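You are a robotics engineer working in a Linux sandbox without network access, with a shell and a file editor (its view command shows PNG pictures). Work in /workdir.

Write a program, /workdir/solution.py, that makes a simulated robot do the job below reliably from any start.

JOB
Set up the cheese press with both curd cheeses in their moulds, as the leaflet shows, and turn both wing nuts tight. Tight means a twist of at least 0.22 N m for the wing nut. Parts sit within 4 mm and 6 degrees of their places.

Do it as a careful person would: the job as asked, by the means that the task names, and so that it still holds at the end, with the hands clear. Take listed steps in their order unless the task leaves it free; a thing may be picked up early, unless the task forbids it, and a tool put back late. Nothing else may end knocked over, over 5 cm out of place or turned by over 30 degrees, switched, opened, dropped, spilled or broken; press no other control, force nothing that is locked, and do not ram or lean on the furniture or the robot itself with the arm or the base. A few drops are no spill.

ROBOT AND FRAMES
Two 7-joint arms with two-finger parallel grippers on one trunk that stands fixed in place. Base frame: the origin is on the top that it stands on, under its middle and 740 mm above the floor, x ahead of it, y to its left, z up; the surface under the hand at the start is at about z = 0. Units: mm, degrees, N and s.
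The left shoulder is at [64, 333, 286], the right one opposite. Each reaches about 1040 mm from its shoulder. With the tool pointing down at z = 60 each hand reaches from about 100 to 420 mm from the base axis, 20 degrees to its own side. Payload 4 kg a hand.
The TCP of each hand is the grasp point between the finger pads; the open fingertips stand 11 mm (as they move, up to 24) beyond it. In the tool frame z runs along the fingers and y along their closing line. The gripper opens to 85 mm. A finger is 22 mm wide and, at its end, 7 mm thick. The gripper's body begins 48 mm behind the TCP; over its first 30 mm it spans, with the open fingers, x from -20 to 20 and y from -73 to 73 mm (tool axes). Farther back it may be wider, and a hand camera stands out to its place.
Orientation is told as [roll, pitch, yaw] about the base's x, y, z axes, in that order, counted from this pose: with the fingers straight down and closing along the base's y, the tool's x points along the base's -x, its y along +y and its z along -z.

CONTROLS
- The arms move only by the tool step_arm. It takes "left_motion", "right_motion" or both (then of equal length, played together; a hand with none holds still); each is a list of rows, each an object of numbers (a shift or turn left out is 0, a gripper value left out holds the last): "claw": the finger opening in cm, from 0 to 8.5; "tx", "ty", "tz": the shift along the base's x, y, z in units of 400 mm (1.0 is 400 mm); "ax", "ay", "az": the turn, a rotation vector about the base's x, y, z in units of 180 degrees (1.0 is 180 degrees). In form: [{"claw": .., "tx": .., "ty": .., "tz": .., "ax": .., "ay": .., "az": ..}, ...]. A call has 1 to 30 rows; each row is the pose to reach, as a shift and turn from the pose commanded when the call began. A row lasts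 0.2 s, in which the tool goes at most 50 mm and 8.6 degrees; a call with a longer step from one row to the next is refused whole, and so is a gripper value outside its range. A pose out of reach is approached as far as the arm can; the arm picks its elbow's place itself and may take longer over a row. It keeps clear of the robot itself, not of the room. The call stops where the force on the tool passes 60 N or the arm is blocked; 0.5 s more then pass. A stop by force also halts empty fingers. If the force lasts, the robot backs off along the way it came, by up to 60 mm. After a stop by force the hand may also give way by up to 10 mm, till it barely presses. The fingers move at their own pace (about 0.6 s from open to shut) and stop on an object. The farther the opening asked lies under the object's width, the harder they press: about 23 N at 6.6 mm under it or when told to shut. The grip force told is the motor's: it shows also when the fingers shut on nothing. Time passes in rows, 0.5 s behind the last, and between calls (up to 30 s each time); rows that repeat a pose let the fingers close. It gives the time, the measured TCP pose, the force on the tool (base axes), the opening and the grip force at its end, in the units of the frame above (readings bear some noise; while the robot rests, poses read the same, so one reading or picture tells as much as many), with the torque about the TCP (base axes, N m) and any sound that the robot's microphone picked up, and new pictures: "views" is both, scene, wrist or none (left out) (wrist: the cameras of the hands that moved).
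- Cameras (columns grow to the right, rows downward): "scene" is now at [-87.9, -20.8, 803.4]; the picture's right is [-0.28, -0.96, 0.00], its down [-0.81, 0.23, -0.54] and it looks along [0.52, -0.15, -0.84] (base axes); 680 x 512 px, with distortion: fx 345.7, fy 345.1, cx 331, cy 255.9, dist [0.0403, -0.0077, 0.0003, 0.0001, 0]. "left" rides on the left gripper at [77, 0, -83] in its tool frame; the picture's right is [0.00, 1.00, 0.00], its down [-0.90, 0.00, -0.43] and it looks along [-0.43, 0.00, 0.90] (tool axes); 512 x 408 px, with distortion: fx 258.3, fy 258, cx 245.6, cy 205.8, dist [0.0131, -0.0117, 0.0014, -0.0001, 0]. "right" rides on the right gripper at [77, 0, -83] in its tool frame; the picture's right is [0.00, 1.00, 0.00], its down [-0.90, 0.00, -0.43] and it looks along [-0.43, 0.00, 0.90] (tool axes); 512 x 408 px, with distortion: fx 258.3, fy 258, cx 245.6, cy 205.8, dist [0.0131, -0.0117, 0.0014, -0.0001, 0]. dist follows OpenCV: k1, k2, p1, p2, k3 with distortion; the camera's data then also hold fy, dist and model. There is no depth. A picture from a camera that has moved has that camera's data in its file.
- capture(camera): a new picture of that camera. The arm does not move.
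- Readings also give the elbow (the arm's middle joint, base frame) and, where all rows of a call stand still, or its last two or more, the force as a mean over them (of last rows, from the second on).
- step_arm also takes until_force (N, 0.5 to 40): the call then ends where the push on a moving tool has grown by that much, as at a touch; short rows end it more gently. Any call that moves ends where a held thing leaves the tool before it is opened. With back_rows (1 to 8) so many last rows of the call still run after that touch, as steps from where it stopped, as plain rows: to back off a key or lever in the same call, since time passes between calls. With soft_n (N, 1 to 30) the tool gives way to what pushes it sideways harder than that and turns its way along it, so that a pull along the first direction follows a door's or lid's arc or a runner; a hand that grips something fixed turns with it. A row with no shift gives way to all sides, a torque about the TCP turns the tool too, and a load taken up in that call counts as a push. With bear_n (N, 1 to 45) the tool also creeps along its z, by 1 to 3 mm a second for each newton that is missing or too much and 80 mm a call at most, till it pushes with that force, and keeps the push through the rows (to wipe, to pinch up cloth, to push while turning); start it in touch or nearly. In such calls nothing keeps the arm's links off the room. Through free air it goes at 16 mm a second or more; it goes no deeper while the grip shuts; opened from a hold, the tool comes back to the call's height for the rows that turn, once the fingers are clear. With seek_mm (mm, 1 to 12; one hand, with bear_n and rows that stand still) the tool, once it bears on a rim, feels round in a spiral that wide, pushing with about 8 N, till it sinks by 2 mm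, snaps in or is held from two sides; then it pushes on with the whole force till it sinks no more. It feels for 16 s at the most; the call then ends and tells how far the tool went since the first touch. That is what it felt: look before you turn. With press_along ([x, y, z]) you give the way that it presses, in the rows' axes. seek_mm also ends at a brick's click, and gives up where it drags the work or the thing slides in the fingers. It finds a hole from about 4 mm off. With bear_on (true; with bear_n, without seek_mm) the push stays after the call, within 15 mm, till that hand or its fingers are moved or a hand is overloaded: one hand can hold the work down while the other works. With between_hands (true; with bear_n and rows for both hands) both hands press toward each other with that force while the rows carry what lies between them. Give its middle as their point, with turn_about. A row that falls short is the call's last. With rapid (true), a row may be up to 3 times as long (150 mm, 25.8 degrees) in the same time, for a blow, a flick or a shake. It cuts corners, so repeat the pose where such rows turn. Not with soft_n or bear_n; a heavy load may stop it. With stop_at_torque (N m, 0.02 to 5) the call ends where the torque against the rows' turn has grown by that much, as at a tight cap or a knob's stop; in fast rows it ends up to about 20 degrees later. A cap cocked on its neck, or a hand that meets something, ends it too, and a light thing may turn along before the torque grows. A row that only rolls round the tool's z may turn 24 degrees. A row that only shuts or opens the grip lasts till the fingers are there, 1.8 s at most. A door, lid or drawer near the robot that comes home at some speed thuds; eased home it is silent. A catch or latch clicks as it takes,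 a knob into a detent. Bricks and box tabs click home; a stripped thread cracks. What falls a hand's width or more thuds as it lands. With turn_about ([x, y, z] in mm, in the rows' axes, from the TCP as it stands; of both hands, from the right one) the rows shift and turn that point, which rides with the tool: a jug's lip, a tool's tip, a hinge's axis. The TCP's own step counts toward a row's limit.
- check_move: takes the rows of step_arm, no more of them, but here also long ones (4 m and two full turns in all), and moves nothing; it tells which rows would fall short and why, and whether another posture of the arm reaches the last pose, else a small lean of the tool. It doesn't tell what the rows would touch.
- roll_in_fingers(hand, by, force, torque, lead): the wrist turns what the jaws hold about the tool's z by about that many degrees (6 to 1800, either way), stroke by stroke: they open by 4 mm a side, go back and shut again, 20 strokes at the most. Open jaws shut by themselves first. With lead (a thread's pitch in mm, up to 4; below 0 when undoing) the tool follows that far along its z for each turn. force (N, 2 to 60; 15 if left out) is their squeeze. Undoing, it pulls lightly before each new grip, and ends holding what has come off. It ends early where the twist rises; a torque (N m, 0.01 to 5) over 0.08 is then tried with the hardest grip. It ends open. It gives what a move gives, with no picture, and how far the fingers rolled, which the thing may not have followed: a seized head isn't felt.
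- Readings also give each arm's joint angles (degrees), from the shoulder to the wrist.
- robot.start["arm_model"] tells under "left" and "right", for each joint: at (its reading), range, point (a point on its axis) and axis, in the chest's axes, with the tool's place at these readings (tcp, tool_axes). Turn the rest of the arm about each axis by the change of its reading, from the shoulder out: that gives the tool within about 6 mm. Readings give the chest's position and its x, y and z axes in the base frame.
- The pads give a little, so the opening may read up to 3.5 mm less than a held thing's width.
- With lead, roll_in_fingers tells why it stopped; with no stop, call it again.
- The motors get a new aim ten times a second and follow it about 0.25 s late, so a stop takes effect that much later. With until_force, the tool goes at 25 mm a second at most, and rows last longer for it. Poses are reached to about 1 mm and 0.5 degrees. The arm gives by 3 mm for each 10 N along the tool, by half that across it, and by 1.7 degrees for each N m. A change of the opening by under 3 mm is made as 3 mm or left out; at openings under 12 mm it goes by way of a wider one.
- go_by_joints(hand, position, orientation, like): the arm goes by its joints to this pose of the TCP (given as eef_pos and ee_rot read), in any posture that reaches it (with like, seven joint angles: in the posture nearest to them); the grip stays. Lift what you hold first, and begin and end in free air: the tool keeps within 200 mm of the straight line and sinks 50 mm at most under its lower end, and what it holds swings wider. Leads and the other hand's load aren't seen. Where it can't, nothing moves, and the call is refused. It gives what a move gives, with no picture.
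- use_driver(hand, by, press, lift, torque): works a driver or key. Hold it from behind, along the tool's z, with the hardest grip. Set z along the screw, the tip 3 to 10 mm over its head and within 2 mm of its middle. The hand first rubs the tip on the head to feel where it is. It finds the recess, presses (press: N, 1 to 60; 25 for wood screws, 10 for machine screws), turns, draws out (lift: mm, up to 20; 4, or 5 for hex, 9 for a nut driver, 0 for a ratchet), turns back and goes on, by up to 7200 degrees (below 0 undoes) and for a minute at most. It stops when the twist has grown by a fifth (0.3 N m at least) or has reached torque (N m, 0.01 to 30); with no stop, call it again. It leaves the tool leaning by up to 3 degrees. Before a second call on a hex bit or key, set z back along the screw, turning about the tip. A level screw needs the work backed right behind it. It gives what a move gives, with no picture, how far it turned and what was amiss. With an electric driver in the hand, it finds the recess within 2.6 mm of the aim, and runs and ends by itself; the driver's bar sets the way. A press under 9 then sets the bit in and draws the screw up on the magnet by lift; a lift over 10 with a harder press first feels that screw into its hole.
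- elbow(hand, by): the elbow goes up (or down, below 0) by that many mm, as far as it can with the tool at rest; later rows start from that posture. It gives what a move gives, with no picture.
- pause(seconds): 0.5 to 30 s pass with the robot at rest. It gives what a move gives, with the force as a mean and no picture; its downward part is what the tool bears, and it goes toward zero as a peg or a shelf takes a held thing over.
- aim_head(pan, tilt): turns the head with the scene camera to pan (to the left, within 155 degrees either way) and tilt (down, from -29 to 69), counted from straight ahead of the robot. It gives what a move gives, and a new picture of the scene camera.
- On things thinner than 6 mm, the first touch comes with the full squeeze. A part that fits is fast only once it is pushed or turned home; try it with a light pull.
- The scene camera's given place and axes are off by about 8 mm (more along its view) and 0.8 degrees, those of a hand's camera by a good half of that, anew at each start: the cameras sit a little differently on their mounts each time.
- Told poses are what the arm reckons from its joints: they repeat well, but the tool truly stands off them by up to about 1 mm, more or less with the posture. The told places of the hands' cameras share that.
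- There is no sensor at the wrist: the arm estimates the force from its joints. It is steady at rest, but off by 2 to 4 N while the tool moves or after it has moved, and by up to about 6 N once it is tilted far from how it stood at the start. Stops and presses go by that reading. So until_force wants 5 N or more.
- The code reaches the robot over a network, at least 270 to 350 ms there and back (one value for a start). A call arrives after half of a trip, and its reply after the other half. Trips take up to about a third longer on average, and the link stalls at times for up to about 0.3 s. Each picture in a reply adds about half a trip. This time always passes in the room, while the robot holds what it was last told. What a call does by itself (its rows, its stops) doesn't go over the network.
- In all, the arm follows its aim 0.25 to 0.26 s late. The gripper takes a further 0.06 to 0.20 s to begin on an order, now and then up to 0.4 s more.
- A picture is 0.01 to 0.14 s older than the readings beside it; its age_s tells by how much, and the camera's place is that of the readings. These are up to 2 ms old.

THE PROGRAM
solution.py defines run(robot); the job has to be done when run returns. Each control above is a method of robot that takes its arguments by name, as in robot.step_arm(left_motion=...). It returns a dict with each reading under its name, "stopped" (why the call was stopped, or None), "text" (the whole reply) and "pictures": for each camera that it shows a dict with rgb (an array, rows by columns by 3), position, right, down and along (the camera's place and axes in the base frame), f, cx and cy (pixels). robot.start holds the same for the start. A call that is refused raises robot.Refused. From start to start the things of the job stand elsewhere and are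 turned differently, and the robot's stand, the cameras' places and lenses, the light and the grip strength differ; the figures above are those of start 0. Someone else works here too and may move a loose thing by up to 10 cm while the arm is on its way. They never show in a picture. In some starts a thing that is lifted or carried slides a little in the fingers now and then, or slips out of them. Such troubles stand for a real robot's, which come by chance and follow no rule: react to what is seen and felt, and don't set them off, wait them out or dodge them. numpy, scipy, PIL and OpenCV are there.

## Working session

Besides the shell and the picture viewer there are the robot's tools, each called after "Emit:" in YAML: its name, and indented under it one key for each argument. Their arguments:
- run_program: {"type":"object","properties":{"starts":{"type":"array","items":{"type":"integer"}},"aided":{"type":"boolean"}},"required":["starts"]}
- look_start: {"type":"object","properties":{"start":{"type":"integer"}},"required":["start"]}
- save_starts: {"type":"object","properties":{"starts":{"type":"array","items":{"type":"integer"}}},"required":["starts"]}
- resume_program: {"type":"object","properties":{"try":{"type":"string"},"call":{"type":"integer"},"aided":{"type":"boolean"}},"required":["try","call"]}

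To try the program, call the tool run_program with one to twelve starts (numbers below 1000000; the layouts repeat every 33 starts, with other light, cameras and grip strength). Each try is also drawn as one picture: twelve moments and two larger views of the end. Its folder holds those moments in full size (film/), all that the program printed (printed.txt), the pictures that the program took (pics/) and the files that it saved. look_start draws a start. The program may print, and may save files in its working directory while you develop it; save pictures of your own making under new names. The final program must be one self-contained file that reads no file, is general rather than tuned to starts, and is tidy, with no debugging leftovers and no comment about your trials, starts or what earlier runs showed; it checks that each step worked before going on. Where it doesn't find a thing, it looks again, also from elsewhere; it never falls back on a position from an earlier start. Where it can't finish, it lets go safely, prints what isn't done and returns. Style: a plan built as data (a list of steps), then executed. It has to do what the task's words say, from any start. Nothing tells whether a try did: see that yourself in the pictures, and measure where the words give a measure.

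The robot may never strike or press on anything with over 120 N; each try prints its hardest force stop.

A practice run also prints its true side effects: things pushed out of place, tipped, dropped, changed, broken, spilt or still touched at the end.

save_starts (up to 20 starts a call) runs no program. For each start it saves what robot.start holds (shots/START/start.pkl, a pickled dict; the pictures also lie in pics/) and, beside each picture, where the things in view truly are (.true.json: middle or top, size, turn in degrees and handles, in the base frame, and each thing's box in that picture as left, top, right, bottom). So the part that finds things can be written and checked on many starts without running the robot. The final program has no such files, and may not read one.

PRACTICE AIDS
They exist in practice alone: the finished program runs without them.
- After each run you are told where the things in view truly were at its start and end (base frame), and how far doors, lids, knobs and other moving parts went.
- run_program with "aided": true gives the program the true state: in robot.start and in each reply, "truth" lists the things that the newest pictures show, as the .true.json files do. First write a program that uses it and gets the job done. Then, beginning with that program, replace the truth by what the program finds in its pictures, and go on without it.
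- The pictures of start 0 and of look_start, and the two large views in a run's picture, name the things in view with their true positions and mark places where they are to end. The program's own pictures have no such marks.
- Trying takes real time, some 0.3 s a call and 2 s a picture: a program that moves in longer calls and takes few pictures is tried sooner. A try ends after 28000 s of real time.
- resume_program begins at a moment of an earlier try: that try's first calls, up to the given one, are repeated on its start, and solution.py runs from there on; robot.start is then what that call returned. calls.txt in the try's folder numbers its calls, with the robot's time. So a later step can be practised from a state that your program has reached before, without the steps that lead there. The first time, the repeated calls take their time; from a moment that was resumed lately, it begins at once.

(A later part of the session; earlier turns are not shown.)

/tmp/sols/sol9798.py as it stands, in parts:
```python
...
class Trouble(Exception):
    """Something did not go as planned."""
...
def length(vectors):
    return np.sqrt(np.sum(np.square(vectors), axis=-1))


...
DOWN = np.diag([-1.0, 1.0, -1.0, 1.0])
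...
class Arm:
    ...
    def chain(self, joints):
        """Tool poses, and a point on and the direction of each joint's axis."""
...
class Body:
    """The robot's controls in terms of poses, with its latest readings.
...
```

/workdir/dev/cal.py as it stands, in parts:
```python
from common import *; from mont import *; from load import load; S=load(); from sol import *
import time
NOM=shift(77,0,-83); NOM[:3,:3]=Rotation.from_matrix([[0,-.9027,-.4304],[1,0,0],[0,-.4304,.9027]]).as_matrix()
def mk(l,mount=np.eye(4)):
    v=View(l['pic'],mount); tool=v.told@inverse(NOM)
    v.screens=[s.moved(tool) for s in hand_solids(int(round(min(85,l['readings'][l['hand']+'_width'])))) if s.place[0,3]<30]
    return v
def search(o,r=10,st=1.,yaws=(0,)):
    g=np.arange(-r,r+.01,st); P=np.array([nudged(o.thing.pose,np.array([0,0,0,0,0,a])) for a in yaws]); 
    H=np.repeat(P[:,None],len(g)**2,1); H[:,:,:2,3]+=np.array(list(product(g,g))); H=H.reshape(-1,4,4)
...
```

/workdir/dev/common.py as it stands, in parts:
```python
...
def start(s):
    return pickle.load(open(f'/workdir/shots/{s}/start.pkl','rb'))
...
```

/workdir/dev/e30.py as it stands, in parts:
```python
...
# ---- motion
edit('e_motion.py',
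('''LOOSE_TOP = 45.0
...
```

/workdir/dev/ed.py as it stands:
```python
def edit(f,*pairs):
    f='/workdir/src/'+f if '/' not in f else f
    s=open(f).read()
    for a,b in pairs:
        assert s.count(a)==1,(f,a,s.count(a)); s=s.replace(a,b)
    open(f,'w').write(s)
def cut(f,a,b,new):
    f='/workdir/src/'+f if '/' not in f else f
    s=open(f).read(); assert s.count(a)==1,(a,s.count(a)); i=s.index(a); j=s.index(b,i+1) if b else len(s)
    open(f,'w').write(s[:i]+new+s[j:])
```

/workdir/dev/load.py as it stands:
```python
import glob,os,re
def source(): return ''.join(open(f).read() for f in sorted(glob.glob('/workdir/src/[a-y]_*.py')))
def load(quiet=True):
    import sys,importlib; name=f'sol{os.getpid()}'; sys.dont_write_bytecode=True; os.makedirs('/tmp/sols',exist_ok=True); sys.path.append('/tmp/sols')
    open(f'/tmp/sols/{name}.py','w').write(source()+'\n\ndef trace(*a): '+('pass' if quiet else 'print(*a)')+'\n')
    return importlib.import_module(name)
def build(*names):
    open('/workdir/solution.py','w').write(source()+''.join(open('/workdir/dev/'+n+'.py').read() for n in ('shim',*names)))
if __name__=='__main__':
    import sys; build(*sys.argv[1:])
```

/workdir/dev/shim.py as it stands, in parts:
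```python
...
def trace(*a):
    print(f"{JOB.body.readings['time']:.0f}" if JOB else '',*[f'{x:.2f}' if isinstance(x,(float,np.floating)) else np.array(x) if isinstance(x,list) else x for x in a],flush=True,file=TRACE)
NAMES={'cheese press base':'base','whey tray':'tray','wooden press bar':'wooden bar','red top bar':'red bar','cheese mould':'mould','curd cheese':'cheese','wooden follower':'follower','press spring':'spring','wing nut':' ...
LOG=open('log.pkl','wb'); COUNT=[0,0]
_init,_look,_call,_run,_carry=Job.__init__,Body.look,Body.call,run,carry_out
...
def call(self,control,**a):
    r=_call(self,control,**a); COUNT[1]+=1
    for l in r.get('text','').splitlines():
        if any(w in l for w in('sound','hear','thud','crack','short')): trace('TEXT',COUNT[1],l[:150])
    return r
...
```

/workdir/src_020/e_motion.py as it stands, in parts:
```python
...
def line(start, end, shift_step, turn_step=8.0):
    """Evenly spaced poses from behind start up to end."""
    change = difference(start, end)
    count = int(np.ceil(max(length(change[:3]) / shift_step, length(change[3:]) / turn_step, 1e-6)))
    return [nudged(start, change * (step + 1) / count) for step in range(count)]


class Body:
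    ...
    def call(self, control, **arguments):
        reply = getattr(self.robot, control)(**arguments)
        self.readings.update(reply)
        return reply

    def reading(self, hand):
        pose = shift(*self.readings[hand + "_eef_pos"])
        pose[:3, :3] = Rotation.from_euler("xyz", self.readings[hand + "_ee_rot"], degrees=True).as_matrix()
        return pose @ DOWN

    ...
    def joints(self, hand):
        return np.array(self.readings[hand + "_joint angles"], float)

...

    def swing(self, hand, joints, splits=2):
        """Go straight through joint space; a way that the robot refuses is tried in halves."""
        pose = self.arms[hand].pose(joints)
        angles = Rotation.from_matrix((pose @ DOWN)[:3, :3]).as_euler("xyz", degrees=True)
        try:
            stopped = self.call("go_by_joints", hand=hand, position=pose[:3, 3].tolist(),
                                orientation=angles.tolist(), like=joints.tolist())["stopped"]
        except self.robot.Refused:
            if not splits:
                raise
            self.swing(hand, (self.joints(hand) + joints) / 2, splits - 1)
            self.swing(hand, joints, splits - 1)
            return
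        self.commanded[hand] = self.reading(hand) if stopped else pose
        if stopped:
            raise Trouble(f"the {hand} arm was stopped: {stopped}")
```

```bash
cd /workdir; grep -n "^22[2-6] " runs/020_start108/calls.txt; ls dev
```

```text
222:222 688.9 s capture
223:223 690.3 s step_arm
224:224 705.9 s go_by_joints
225:225 713.8 s go_by_joints
226:226 714.2 s capture
P.pkl
ba0.py
c1.py
c10.py
c11.py
c12.py
c13.py
c14.py
c15.py
c16.py
c17.py
c18.py
c19.py
c2.py
c20.py
c21.py
c22.py
c23.py
c24.py
c25.py
c26.py
c27.py
c28.py
c3.py
c31.py
c32.py
c33.py
c34.py
c35.py
c36.py
c4.py
c40.py
c41.py
c42.py
c43.py
c44.py
c45.py
c5.py
c6.py
c7.py
c8.py
c9.py
cal.py
cam0.py
col.py
collect.py
common.py
det.py
dims.py
drift.py
drops.py
drops2.py
drops3.py
drops4.py
e30.py
e31.py
e32.py
e33.py
e34.py
ed.py
ev.py
explore_lib.py
g_job_old.txt
kin0.py
load.py
mont.py
moves.py
plan.py
r1.py
r2.py
r28.sh
r3.py
r4.py
r5.py
r6.py
servo.py
shim.py
t1.py
t2.py
t3.py
t4.py
t5.py
```

```bash
cd /workdir/dev; cat > x1.py <<'E'


def run(robot):
    st=pickle.load(open('/workdir/runs/020_start108/start.pkl','rb')); now=dict(robot.start)
    class R: pass
    r=R(); r.start=dict(st,**{k:v for k,v in now.items() if k not in('arm_model',)}); arm=Body(r).arms['left']
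    def go(j):
        pose=arm.pose(j); ang=Rotation.from_matrix((pose@DOWN)[:3,:3]).as_euler('xyz',degrees=True)
        try:
            o=robot.go_by_joints(hand='left',position=pose[:3,3].tolist(),orientation=ang.tolist(),like=list(map(float,j)))
            print(o['time'],o['left_eef_pos'],o['left_joint angles'],o['stopped'],[l for l in o['text'].splitlines() if not l.startswith(('left','right','chest','head','time'))])
        except robot.Refused as e: print('refused',e)
    print(now['time']); robot.capture(camera='scene')
    go(np.array([65.5, 61.7, -1.4, 48.4, -30.6, 69.5, 94.7])); robot.capture(camera='scene')
E
python3 load.py x1
```

```text
(no output)
```

Emit:
resume_program:
  try: "020_start108"
  call: 224

```text
start 108: the program ran to its end; ended at 715 s after 3 calls; force stops 0; side effects: gal press bar is still touched; gal spring0 is still touched; picture: runs/021_start108/film.png
truly, at the start (base frame, mm): cheese press base middle [234.0, -110.0, 80.0], turned -42.0 degrees; whey tray middle [257.0, 97.0, 9.0], turned 177.0 degrees; wooden press bar middle [379.0, -451.0, 8.0], turned -91.0 degrees; red top bar middle [600.0, -426.0, 6.0], turned -112.0 degrees; cheese mould middle [467.0, 38.0, 24.0], turned 65.0 degrees; wooden follower middle [174.0, 380.0, 14.0], turned 8.0 degrees; press spring middle [148.0, -309.0, 12.0], turned 132.0 degrees; cheese mould middle [479.0, 240.0, 24.0], turned -112.0 degrees; curd cheese middle [474.0, -302.0, 17.0], turned 61.0 degrees; wooden follower middle [261.0, 254.0, 14.0], turned 48.0 degrees; press spring middle [164.0, -375.0, 12.0], turned -158.0 degrees; wing nut middle [529.0, 319.0, 9.0], turned -73.0 degrees; wing nut middle [486.0, -66.0, 9.0], turned -158.0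 degrees; curd board middle [300.0, -365.0, 5.0], turned -90.0 degrees; cheese press leaflet middle [638.0, -69.0, 133.0], turned -91.0 degrees
truly, at the end (base frame, mm): cheese press base middle [177.0, -196.0, 80.0], turned -81.0 degrees; whey tray middle [177.0, -196.0, 33.0], turned 99.0 degrees; wooden press bar middle [176.0, -197.0, 102.0], turned -81.0 degrees; red top bar middle [600.0, -426.0, 6.0], turned -112.0 degrees; cheese mould middle [172.0, -156.0, 52.0], turned -1.0 degrees; wooden follower middle [171.0, -157.0, 80.0], turned 2.0 degrees; press spring middle [115.0, -318.0, 12.0], turned 134.0 degrees; cheese mould middle [183.0, -235.0, 52.0], turned -148.0 degrees; curd cheese middle [184.0, -235.0, 49.0], turned 33.0 degrees; wooden follower middle [182.0, -236.0, 80.0], turned -6.0 degrees; press spring middle [164.0, -375.0, 12.0], turned -158.0 degrees; wing nut middle [529.0, 319.0, 9.0], turned -73.0 degrees; wing nut middle [486.0, -66.0, 9.0], turned -158.0 degrees; curd board middle [295.0, -400.0, 5.0], turned -77.0 degrees
705.9
714.2 [239.4, -332.1, 97.6] [63.7, 62.6, -2.3, 45.5, -22.1, 72.5, 95.0] None []
```

```bash
cd /workdir/dev; python3 - <<'E'
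s=open('x1.py').read()
s=s[:s.index("    print(now['time'])")]+'''    j0=np.array(now['left_joint angles']); j1=np.array([65.5, 61.7, -1.4, 48.4, -30.6, 69.5, 94.7])
    for j in np.linspace(j0,j1,4)[1:]: go(j)
    robot.capture(camera='scene')
    for j in np.linspace(j1,j0,3)[1:]: go(j)
    robot.capture(camera='scene')
'''
open('x1.py','w').write(s)
E
python3 load.py x1
```

```text
(no output)
```

Emit:
resume_program:
  try: "020_start108"
  call: 224

```text
start 108: the program ran to its end; ended at 725 s after 7 calls; force stops 0; side effects: none; picture: runs/022_start108/film.png
truly, at the start (base frame, mm): cheese press base middle [234.0, -110.0, 80.0], turned -42.0 degrees; whey tray middle [257.0, 97.0, 9.0], turned 177.0 degrees; wooden press bar middle [379.0, -451.0, 8.0], turned -91.0 degrees; red top bar middle [600.0, -426.0, 6.0], turned -112.0 degrees; cheese mould middle [467.0, 38.0, 24.0], turned 65.0 degrees; wooden follower middle [174.0, 380.0, 14.0], turned 8.0 degrees; press spring middle [148.0, -309.0, 12.0], turned 132.0 degrees; cheese mould middle [479.0, 240.0, 24.0], turned -112.0 degrees; curd cheese middle [474.0, -302.0, 17.0], turned 61.0 degrees; wooden follower middle [261.0, 254.0, 14.0], turned 48.0 degrees; press spring middle [164.0, -375.0, 12.0], turned -158.0 degrees; wing nut middle [529.0, 319.0, 9.0], turned -73.0 degrees; wing nut middle [486.0, -66.0, 9.0], turned -158.0 degrees; curd board middle [300.0, -365.0, 5.0], turned -90.0 degrees; cheese press leaflet middle [638.0, -69.0, 133.0], turned -91.0 degrees
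truly, at the end (base frame, mm): cheese press base middle [234.0, -110.0, 80.0], turned -42.0 degrees; whey tray middle [234.0, -110.0, 33.0], turned 138.0 degrees; wooden press bar middle [235.0, -110.0, 102.0], turned -43.0 degrees; red top bar middle [600.0, -426.0, 6.0], turned -112.0 degrees; cheese mould middle [205.0, -82.0, 52.0], turned 38.0 degrees; wooden follower middle [205.0, -83.0, 80.0], turned 41.0 degrees; press spring middle [148.0, -309.0, 12.0], turned 132.0 degrees; cheese mould middle [264.0, -136.0, 52.0], turned -109.0 degrees; wooden follower middle [264.0, -136.0, 80.0], turned 33.0 degrees; press spring middle [164.0, -375.0, 12.0], turned -158.0 degrees; wing nut middle [529.0, 319.0, 9.0], turned -73.0 degrees; wing nut middle [486.0, -66.0, 9.0], turned -158.0 degrees
709.1 [453.1, 525.4, 327.1] [-29.7, 17.1, 3.9, 82.9, -9.6, 79.9, 107.5] None []
712.1 [582.2, 63.3, 235.3] [16.4, 39.6, -1.9, 65.3, -17.8, 74.4, 99.8] None []
715.4 [195.2, -355.2, 108.7] [65.1, 61.8, -2.6, 48.4, -29.4, 69.2, 94.2] None []
720.2 [576.5, 325.3, 287.2] [-6.2, 28.4, 2.1, 74.0, -14.5, 77.4, 104.4] None []
724.3 [85.0, 605.3, 367.7] [-73.1, -5.2, 11.0, 100.2, 0.7, 85.2, 114.3] None []
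```

```bash
cd /workdir/dev; python3 - <<'E'
from ed import *
cut('e_motion.py','    def swing(self, hand, joints, splits=2):',None,'''    def swing(self, hand, joints, splits=2):
        """Go straight through joint space, in halves where the robot refuses that way or would take another.

        It takes a way of its own where the tool would bow or sag far from the straight line.
        """
        tools = self.arms[hand].chain(np.linspace(self.joints(hand), joints, 13))[0]
        points, middle = tools[:, :3, 3], (self.joints(hand) + joints) / 2
        if (length(points - np.linspace(points[0], points[-1], len(points))).max() > 110
                or points[:, 2].min() < points[[0, -1], 2].min() - 25):
            self.swing(hand, middle, splits)
            self.swing(hand, joints, splits)
            return
        angles = Rotation.from_matrix((tools[-1] @ DOWN)[:3, :3]).as_euler("xyz", degrees=True)
        try:
            stopped = self.call("go_by_joints", hand=hand, position=points[-1].tolist(),
                                orientation=angles.tolist(), like=joints.tolist())["stopped"]
        except self.robot.Refused:
            if not splits:
                raise
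            self.swing(hand, middle, splits - 1)
            self.swing(hand, joints, splits - 1)
            return
        self.commanded[hand] = self.reading(hand) if stopped else tools[-1]
        if stopped:
            raise Trouble(f"the {hand} arm was stopped: {stopped}")
''')
edit('/workdir/dev/shim.py',('''    r=_call(self,control,**a); COUNT[1]+=1
''','''    import time
    t0=self.readings['time']; j0=self.joints(a['hand']) if control=='go_by_joints' else None; cpu=time.process_time()-CPU[0]
    try: r=_call(self,control,**a)
    except self.robot.Refused as e: trace('REFUSED',control,str(e)[:200]); raise
    finally: CPU[0]=time.process_time()
    COUNT[1]+=1
    if j0 is not None: trace('  swing',a['hand'],r['time']-t0-min(cpu,30),cpu,np.round(self.joints(a['hand'])-j0),'miss',np.round(self.joints(a['hand'])-a['like']),length(np.array(r[a['hand']+'_eef_pos'])-a['position']))
'''),("COUNT=[0,0]","COUNT=[0,0]; CPU=[0]"))
E
cd ../runs; for s in 102 103 106 107; do echo == $s; grep -v 'candidate\|picture\|look at' 020_start$s/trace.txt | grep -B7 -A7 TROUBLE | cut -c1-190; done
```

```text
== 102
768   sight wing nut 0.42 [-0.9   0.05 -0.  ] 0.00
768   sight wing nut 0.55 [-0.   -0.01  0.02] 0.00
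774   sight wing nut 0.59 [0.02 0.01 0.  ] 0.00
777   lower None 0.04 [-0.7  0.   0.2]
779   closed 18.00 26.00
782   held wing nut [0.27 0.2 ] 0.00 [ 0.35  0.06  0.41  0.08  0.01 -0.11]
788   held wing nut [0.19 0.09] 0.00 [ 0.11  0.92  0.1  -0.   -0.1  -0.58]
788 TROUBLE set the first wing nut in its place the wing nut is not in the fingers as it should be
800   lower stopped in row 11 (left hand): the force on the tool changed 0.61 [-0.5 -0.8  0. ]
812   stray wing nut 0.73 [199.35  87.58   8.5 ] 0.00
812 FETCH wing nut -1 left 2.74 [670.31 270.9   -0.  ] 0.00 (0, 0, 0) False
830   sight wing nut 0.53 [0.5  0.34 0.  ] 0.00
830   sight wing nut 0.53 [0.01 0.02 0.  ] 0.00
834   sight wing nut 0.51 [ 0.06 -0.36 -0.01] 0.00
838   lower None -0.65 [-0.8  0.3 -0.5]
== 103
331   seated mould 0.76 0.14 [-0.01 -0.34  0.03 -0.14 -0.01 -0.  ] 0.01
334 STEP set the first cheese in its place call 101
334 FETCH cheese -1 left 3.29 [ 254.28 -307.52   -0.  ] 0.00 (0, 0, 0) False
339   sight cheese 0.73 [8.27 2.51 5.82] 16.30
339   sight cheese 0.73 [ 0.03 -0.    0.03] 16.32
339   sight spring 0.24 [1.83 1.51 0.02] 0.00
339   sight board 0.55 [-4.28  3.72 -0.05] 0.00
339 TROUBLE set the first cheese in its place the cheese has to be taken another way
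347 FETCH cheese -1 right 3.75 [ 576.09 -394.94    0.01] 0.00 (0, 0, 0) False
363   sight cheese 0.73 [-0.87  0.23  0.  ] 0.00
363   sight cheese 0.73 [-0.01  0.   -0.  ] 0.00
363   sight red bar 0.86 [ 0.49  0.43 -0.29] 0.00
368   sight cheese 0.64 [-0.47  0.62 -0.13] 0.00
370   lower None -0.45 [ 0.1 -0.9 -1.8]
372   closed 50.40 4.00
== 106
605   lower None -2.13 [ 0.6 -0.2  2.9]
612   seated spring 0.52 0.70 [0.8  0.76 0.04 0.06 0.09 0.  ] 0.01
613 STEP set the second spring in its place call 224
613 FETCH spring 1 right 6.04 [101.59  36.91  -0.  ] 15.00 (0, 0, 0) False
638   sight spring 0.65 [-2.16 -1.47  0.  ] 0.00
638   sight board 0.64 [-2.24  0.93 -0.32] 0.00
641   sight spring 0.00 [-3. -3.  0.] 0.00
641 TROUBLE set the second spring in its place the spring is not where it was
652 FETCH spring 1 right 5.45 [100.71  33.53   0.  ] 15.00 (0, 0, 0) False
670   sight spring 0.59 [-1.09  1.84  0.01] 0.00
670   sight board 0.68 [-0.31  0.1  -0.03] 0.00
674   sight spring 0.00 [-3. -3.  0.] 0.00
674 TROUBLE set the second spring in its place the spring is not where it was
685 FETCH spring 1 right 5.53 [100.13  32.65   0.  ] 30.00 (0, 0, 0) False
702   sight spring 0.87 [-0.5   2.37  0.  ] 0.00
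702   sight board 0.77 [ 1.67  0.7  -0.27] 0.00
702   sight spring 0.87 [-0.01  0.01  0.  ] 0.00
706   sight spring 0.78 [0.24 0.41 0.02] 0.00
709   lower None -0.44 [-1.9  0.   0.3]
711   closed 20.30 20.00
== 107
940 STEP set the first wing nut in its place call 312
940 FETCH wing nut -1 right 1.75 [507.72 102.47  -0.01] 0.00 (0, 0, 0) False
948   sight wing nut 0.55 [ 0.89 -0.68  0.01] 0.00
948   sight wing nut 0.55 [-0.01 -0.03  0.  ] 0.00
952   sight wing nut 0.50 [-0.07 -0.07 -0.01] 0.00
956   lower None 0.12 [ 0.8 -1.   0.9]
957   closed 17.90 24.10
960 TROUBLE set the first wing nut in its place the right arm was stopped: stopped in row 7 (right hand): the held thing left the tool; the commanded pose is now the measured one
970   guesses [[  0.61 586.31 107.58   8.5    0.  ]
 [  0.34 384.99 -42.9   45.99  49.53]
 [  0.26 375.25 -61.43  26.84  42.97]
 [  0.15 488.63 102.88   8.5    0.  ]]
1007   stray wing nut 0.63 [586.32 108.94   8.5 ] 0.00
1007 FETCH wing nut -1 right 2.04 [ 584.7  -128.97   -0.  ] 0.00 (0, 0, 0) False
1018   sight wing nut 0.55 [-1.22  0.13 -0.01] 0.00
--
1050 STEP set the second wing nut in its place call 348
1050 FETCH wing nut 1 left 2.72 [586.32 108.94   0.  ] 0.00 (0, 0, 0) False
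1064   sight wing nut 0.57 [-0.06  0.72  0.01] 0.00
1064   sight wing nut 0.57 [0.07 0.01 0.01] 0.00
1069   sight wing nut 0.59 [ 0.07 -0.2   0.01] 0.00
1072   lower None -0.24 [0.  1.8 1.8]
1074   closed 17.90 23.80
1075 TROUBLE set the second wing nut in its place the left arm was stopped: stopped in row 5 (left hand): the held thing left the tool; the commanded pose is now the measured one
1084   guesses [[  0.75 584.81 110.59   8.5    0.  ]
 [  0.75 584.77 110.62   8.5    0.  ]]
1102   stray wing nut 0.72 [584.07 109.91   8.5 ] 0.00
1102 FETCH wing nut 1 left 1.84 [584.07 109.91   0.  ] 0.00 (0, 0, 0) False
1111   sight wing nut 0.63 [1.07 0.37 0.  ] 0.00
1111   sight wing nut 0.63 [ 0.   -0.01  0.  ] 0.00
1115   sight wing nut 0.62 [ 0.3  -0.21  0.01] 0.00
```

```bash
cd /workdir; ls; wc -l src/*; cat dev/load.py; cat dev/shim.py; ls dev
```

```text
dev
pics
runs
shots
solution.py
src
src_020
src_before_019
src_before_fallen
src_before_wiring
start0
v
   208 src/a_geometry.py
   280 src/b_parts.py
   332 src/c_vision.py
   113 src/c_x_fallen.py
   147 src/d_arm.py
   266 src/e_motion.py
   237 src/f_scene.py
   805 src/g_job.py
    52 src/h_plan.py
  2440 total
import glob,os,re
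def source(): return ''.join(open(f).read() for f in sorted(glob.glob('/workdir/src/[a-y]_*.py')))
def load(quiet=True):
    import sys,importlib; name=f'sol{os.getpid()}'; sys.dont_write_bytecode=True; os.makedirs('/tmp/sols',exist_ok=True); sys.path.append('/tmp/sols')
    open(f'/tmp/sols/{name}.py','w').write(source()+'\n\ndef trace(*a): '+('pass' if quiet else 'print(*a)')+'\n')
    return importlib.import_module(name)
def build(*names):
    open('/workdir/solution.py','w').write(source()+''.join(open('/workdir/dev/'+n+'.py').read() for n in ('shim',*names)))
if __name__=='__main__':
    import sys; build(*sys.argv[1:])


import pickle,traceback
np.set_printoptions(precision=2,suppress=True,linewidth=200)
JOB=None; TRACE=open('trace.txt','w')
def trace(*a):
    print(f"{JOB.body.readings['time']:.0f}" if JOB else '',*[f'{x:.2f}' if isinstance(x,(float,np.floating)) else np.array(x) if isinstance(x,list) else x for x in a],flush=True,file=TRACE)
NAMES={'cheese press base':'base','whey tray':'tray','wooden press bar':'wooden bar','red top bar':'red bar','cheese mould':'mould','curd cheese':'cheese','wooden follower':'follower','press spring':'spring','wing nut':'wing nut','curd board':'board','cheese press leaflet':'leaflet'}
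LOG=open('log.pkl','wb'); COUNT=[0,0]; CPU=[0]
_init,_look,_call,_run,_carry=Job.__init__,Body.look,Body.call,run,carry_out
def init(self,robot):
    global JOB
    _init(self,robot); JOB=self; pickle.dump({k:v for k,v in robot.start.items() if k!='pictures'},open('start.pkl','wb'))
def call(self,control,**a):
    import time
    t0=self.readings['time']; j0=self.joints(a['hand']) if control=='go_by_joints' else None; cpu=time.process_time()-CPU[0]
    try: r=_call(self,control,**a)
    except self.robot.Refused as e: trace('REFUSED',control,str(e)[:200]); raise
    finally: CPU[0]=time.process_time()
    COUNT[1]+=1
    if j0 is not None: trace('  swing',a['hand'],r['time']-t0-min(cpu,30),cpu,np.round(self.joints(a['hand'])-j0),'miss',np.round(self.joints(a['hand'])-a['like']),length(np.array(r[a['hand']+'_eef_pos'])-a['position']))
    for l in r.get('text','').splitlines():
        if any(w in l for w in('sound','hear','thud','crack','short')): trace('TEXT',COUNT[1],l[:150])
    return r
def state():
    s=JOB.scene
    return dict(mounts=dict(JOB.body.mounts),press={k:t.pose for k,t in s.press.items()},loose=[(t.kind,t.pose,t.range,t.sure) for t in s.loose],hand=JOB.hand,commanded=dict(JOB.body.commanded),offsets={h:o.copy() for h,o in JOB.body.offsets.items()},held=JOB.held and JOB.held.kind,grasp=JOB.grasp and (JOB.grasp.grip.__dict__,JOB.grasp.pose),lost=dict(s.lost),calls=COUNT[1])
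def look(self,hand):
    v=_look(self,hand); p=dict(self.readings['pictures'][hand]); p['rgb']=cv2.imencode('.jpg',p['rgb'],[cv2.IMWRITE_JPEG_QUALITY,98,cv2.IMWRITE_JPEG_SAMPLING_FACTOR,cv2.IMWRITE_JPEG_SAMPLING_FACTOR_444])[1]
    pickle.dump(dict(state(),hand=hand,pic=p,truth=self.readings.get('truth'),readings={k:x for k,x in self.readings.items() if k not in('pictures','text','truth')}),LOG); LOG.flush()
    trace('picture',COUNT[0],'call',COUNT[1]); COUNT[0]+=1
    for t in self.readings.get('truth') or []:
        if JOB.held and NAMES[t['name']]==JOB.held.kind and length(t['centre']-v.tool[:3,3])<70: trace('  truly held',carry(inverse(v.tool),np.array(t['centre'])),t['tilt'])
    return v
def carry_out(job,step):
    trace('STEP',step.text,'call',COUNT[1]); return _carry(job,step)
def run(robot):
    try: _run(robot)
    except Exception: print(traceback.format_exc()[-400:]); trace(traceback.format_exc())
Job.__init__,Body.look,Body.call=init,look,call
P.pkl
ba0.py
c1.py
c10.py
c11.py
c12.py
c13.py
c14.py
c15.py
c16.py
c17.py
c18.py
c19.py
c2.py
c20.py
c21.py
c22.py
c23.py
c24.py
c25.py
c26.py
c27.py
c28.py
c3.py
c31.py
c32.py
c33.py
c34.py
c35.py
c36.py
c4.py
c40.py
c41.py
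c42.py
c43.py
c44.py
c45.py
c5.py
c6.py
c7.py
c8.py
c9.py
cal.py
cam0.py
col.py
collect.py
common.py
det.py
dims.py
drift.py
drops.py
drops2.py
drops3.py
drops4.py
e30.py
e31.py
e32.py
e33.py
e34.py
ed.py
ev.py
explore_lib.py
g_job_old.txt
kin0.py
load.py
mont.py
moves.py
plan.py
r1.py
r2.py
r28.sh
r3.py
r4.py
r5.py
r6.py
servo.py
shim.py
t1.py
t2.py
t3.py
t4.py
t5.py
x1.py
```

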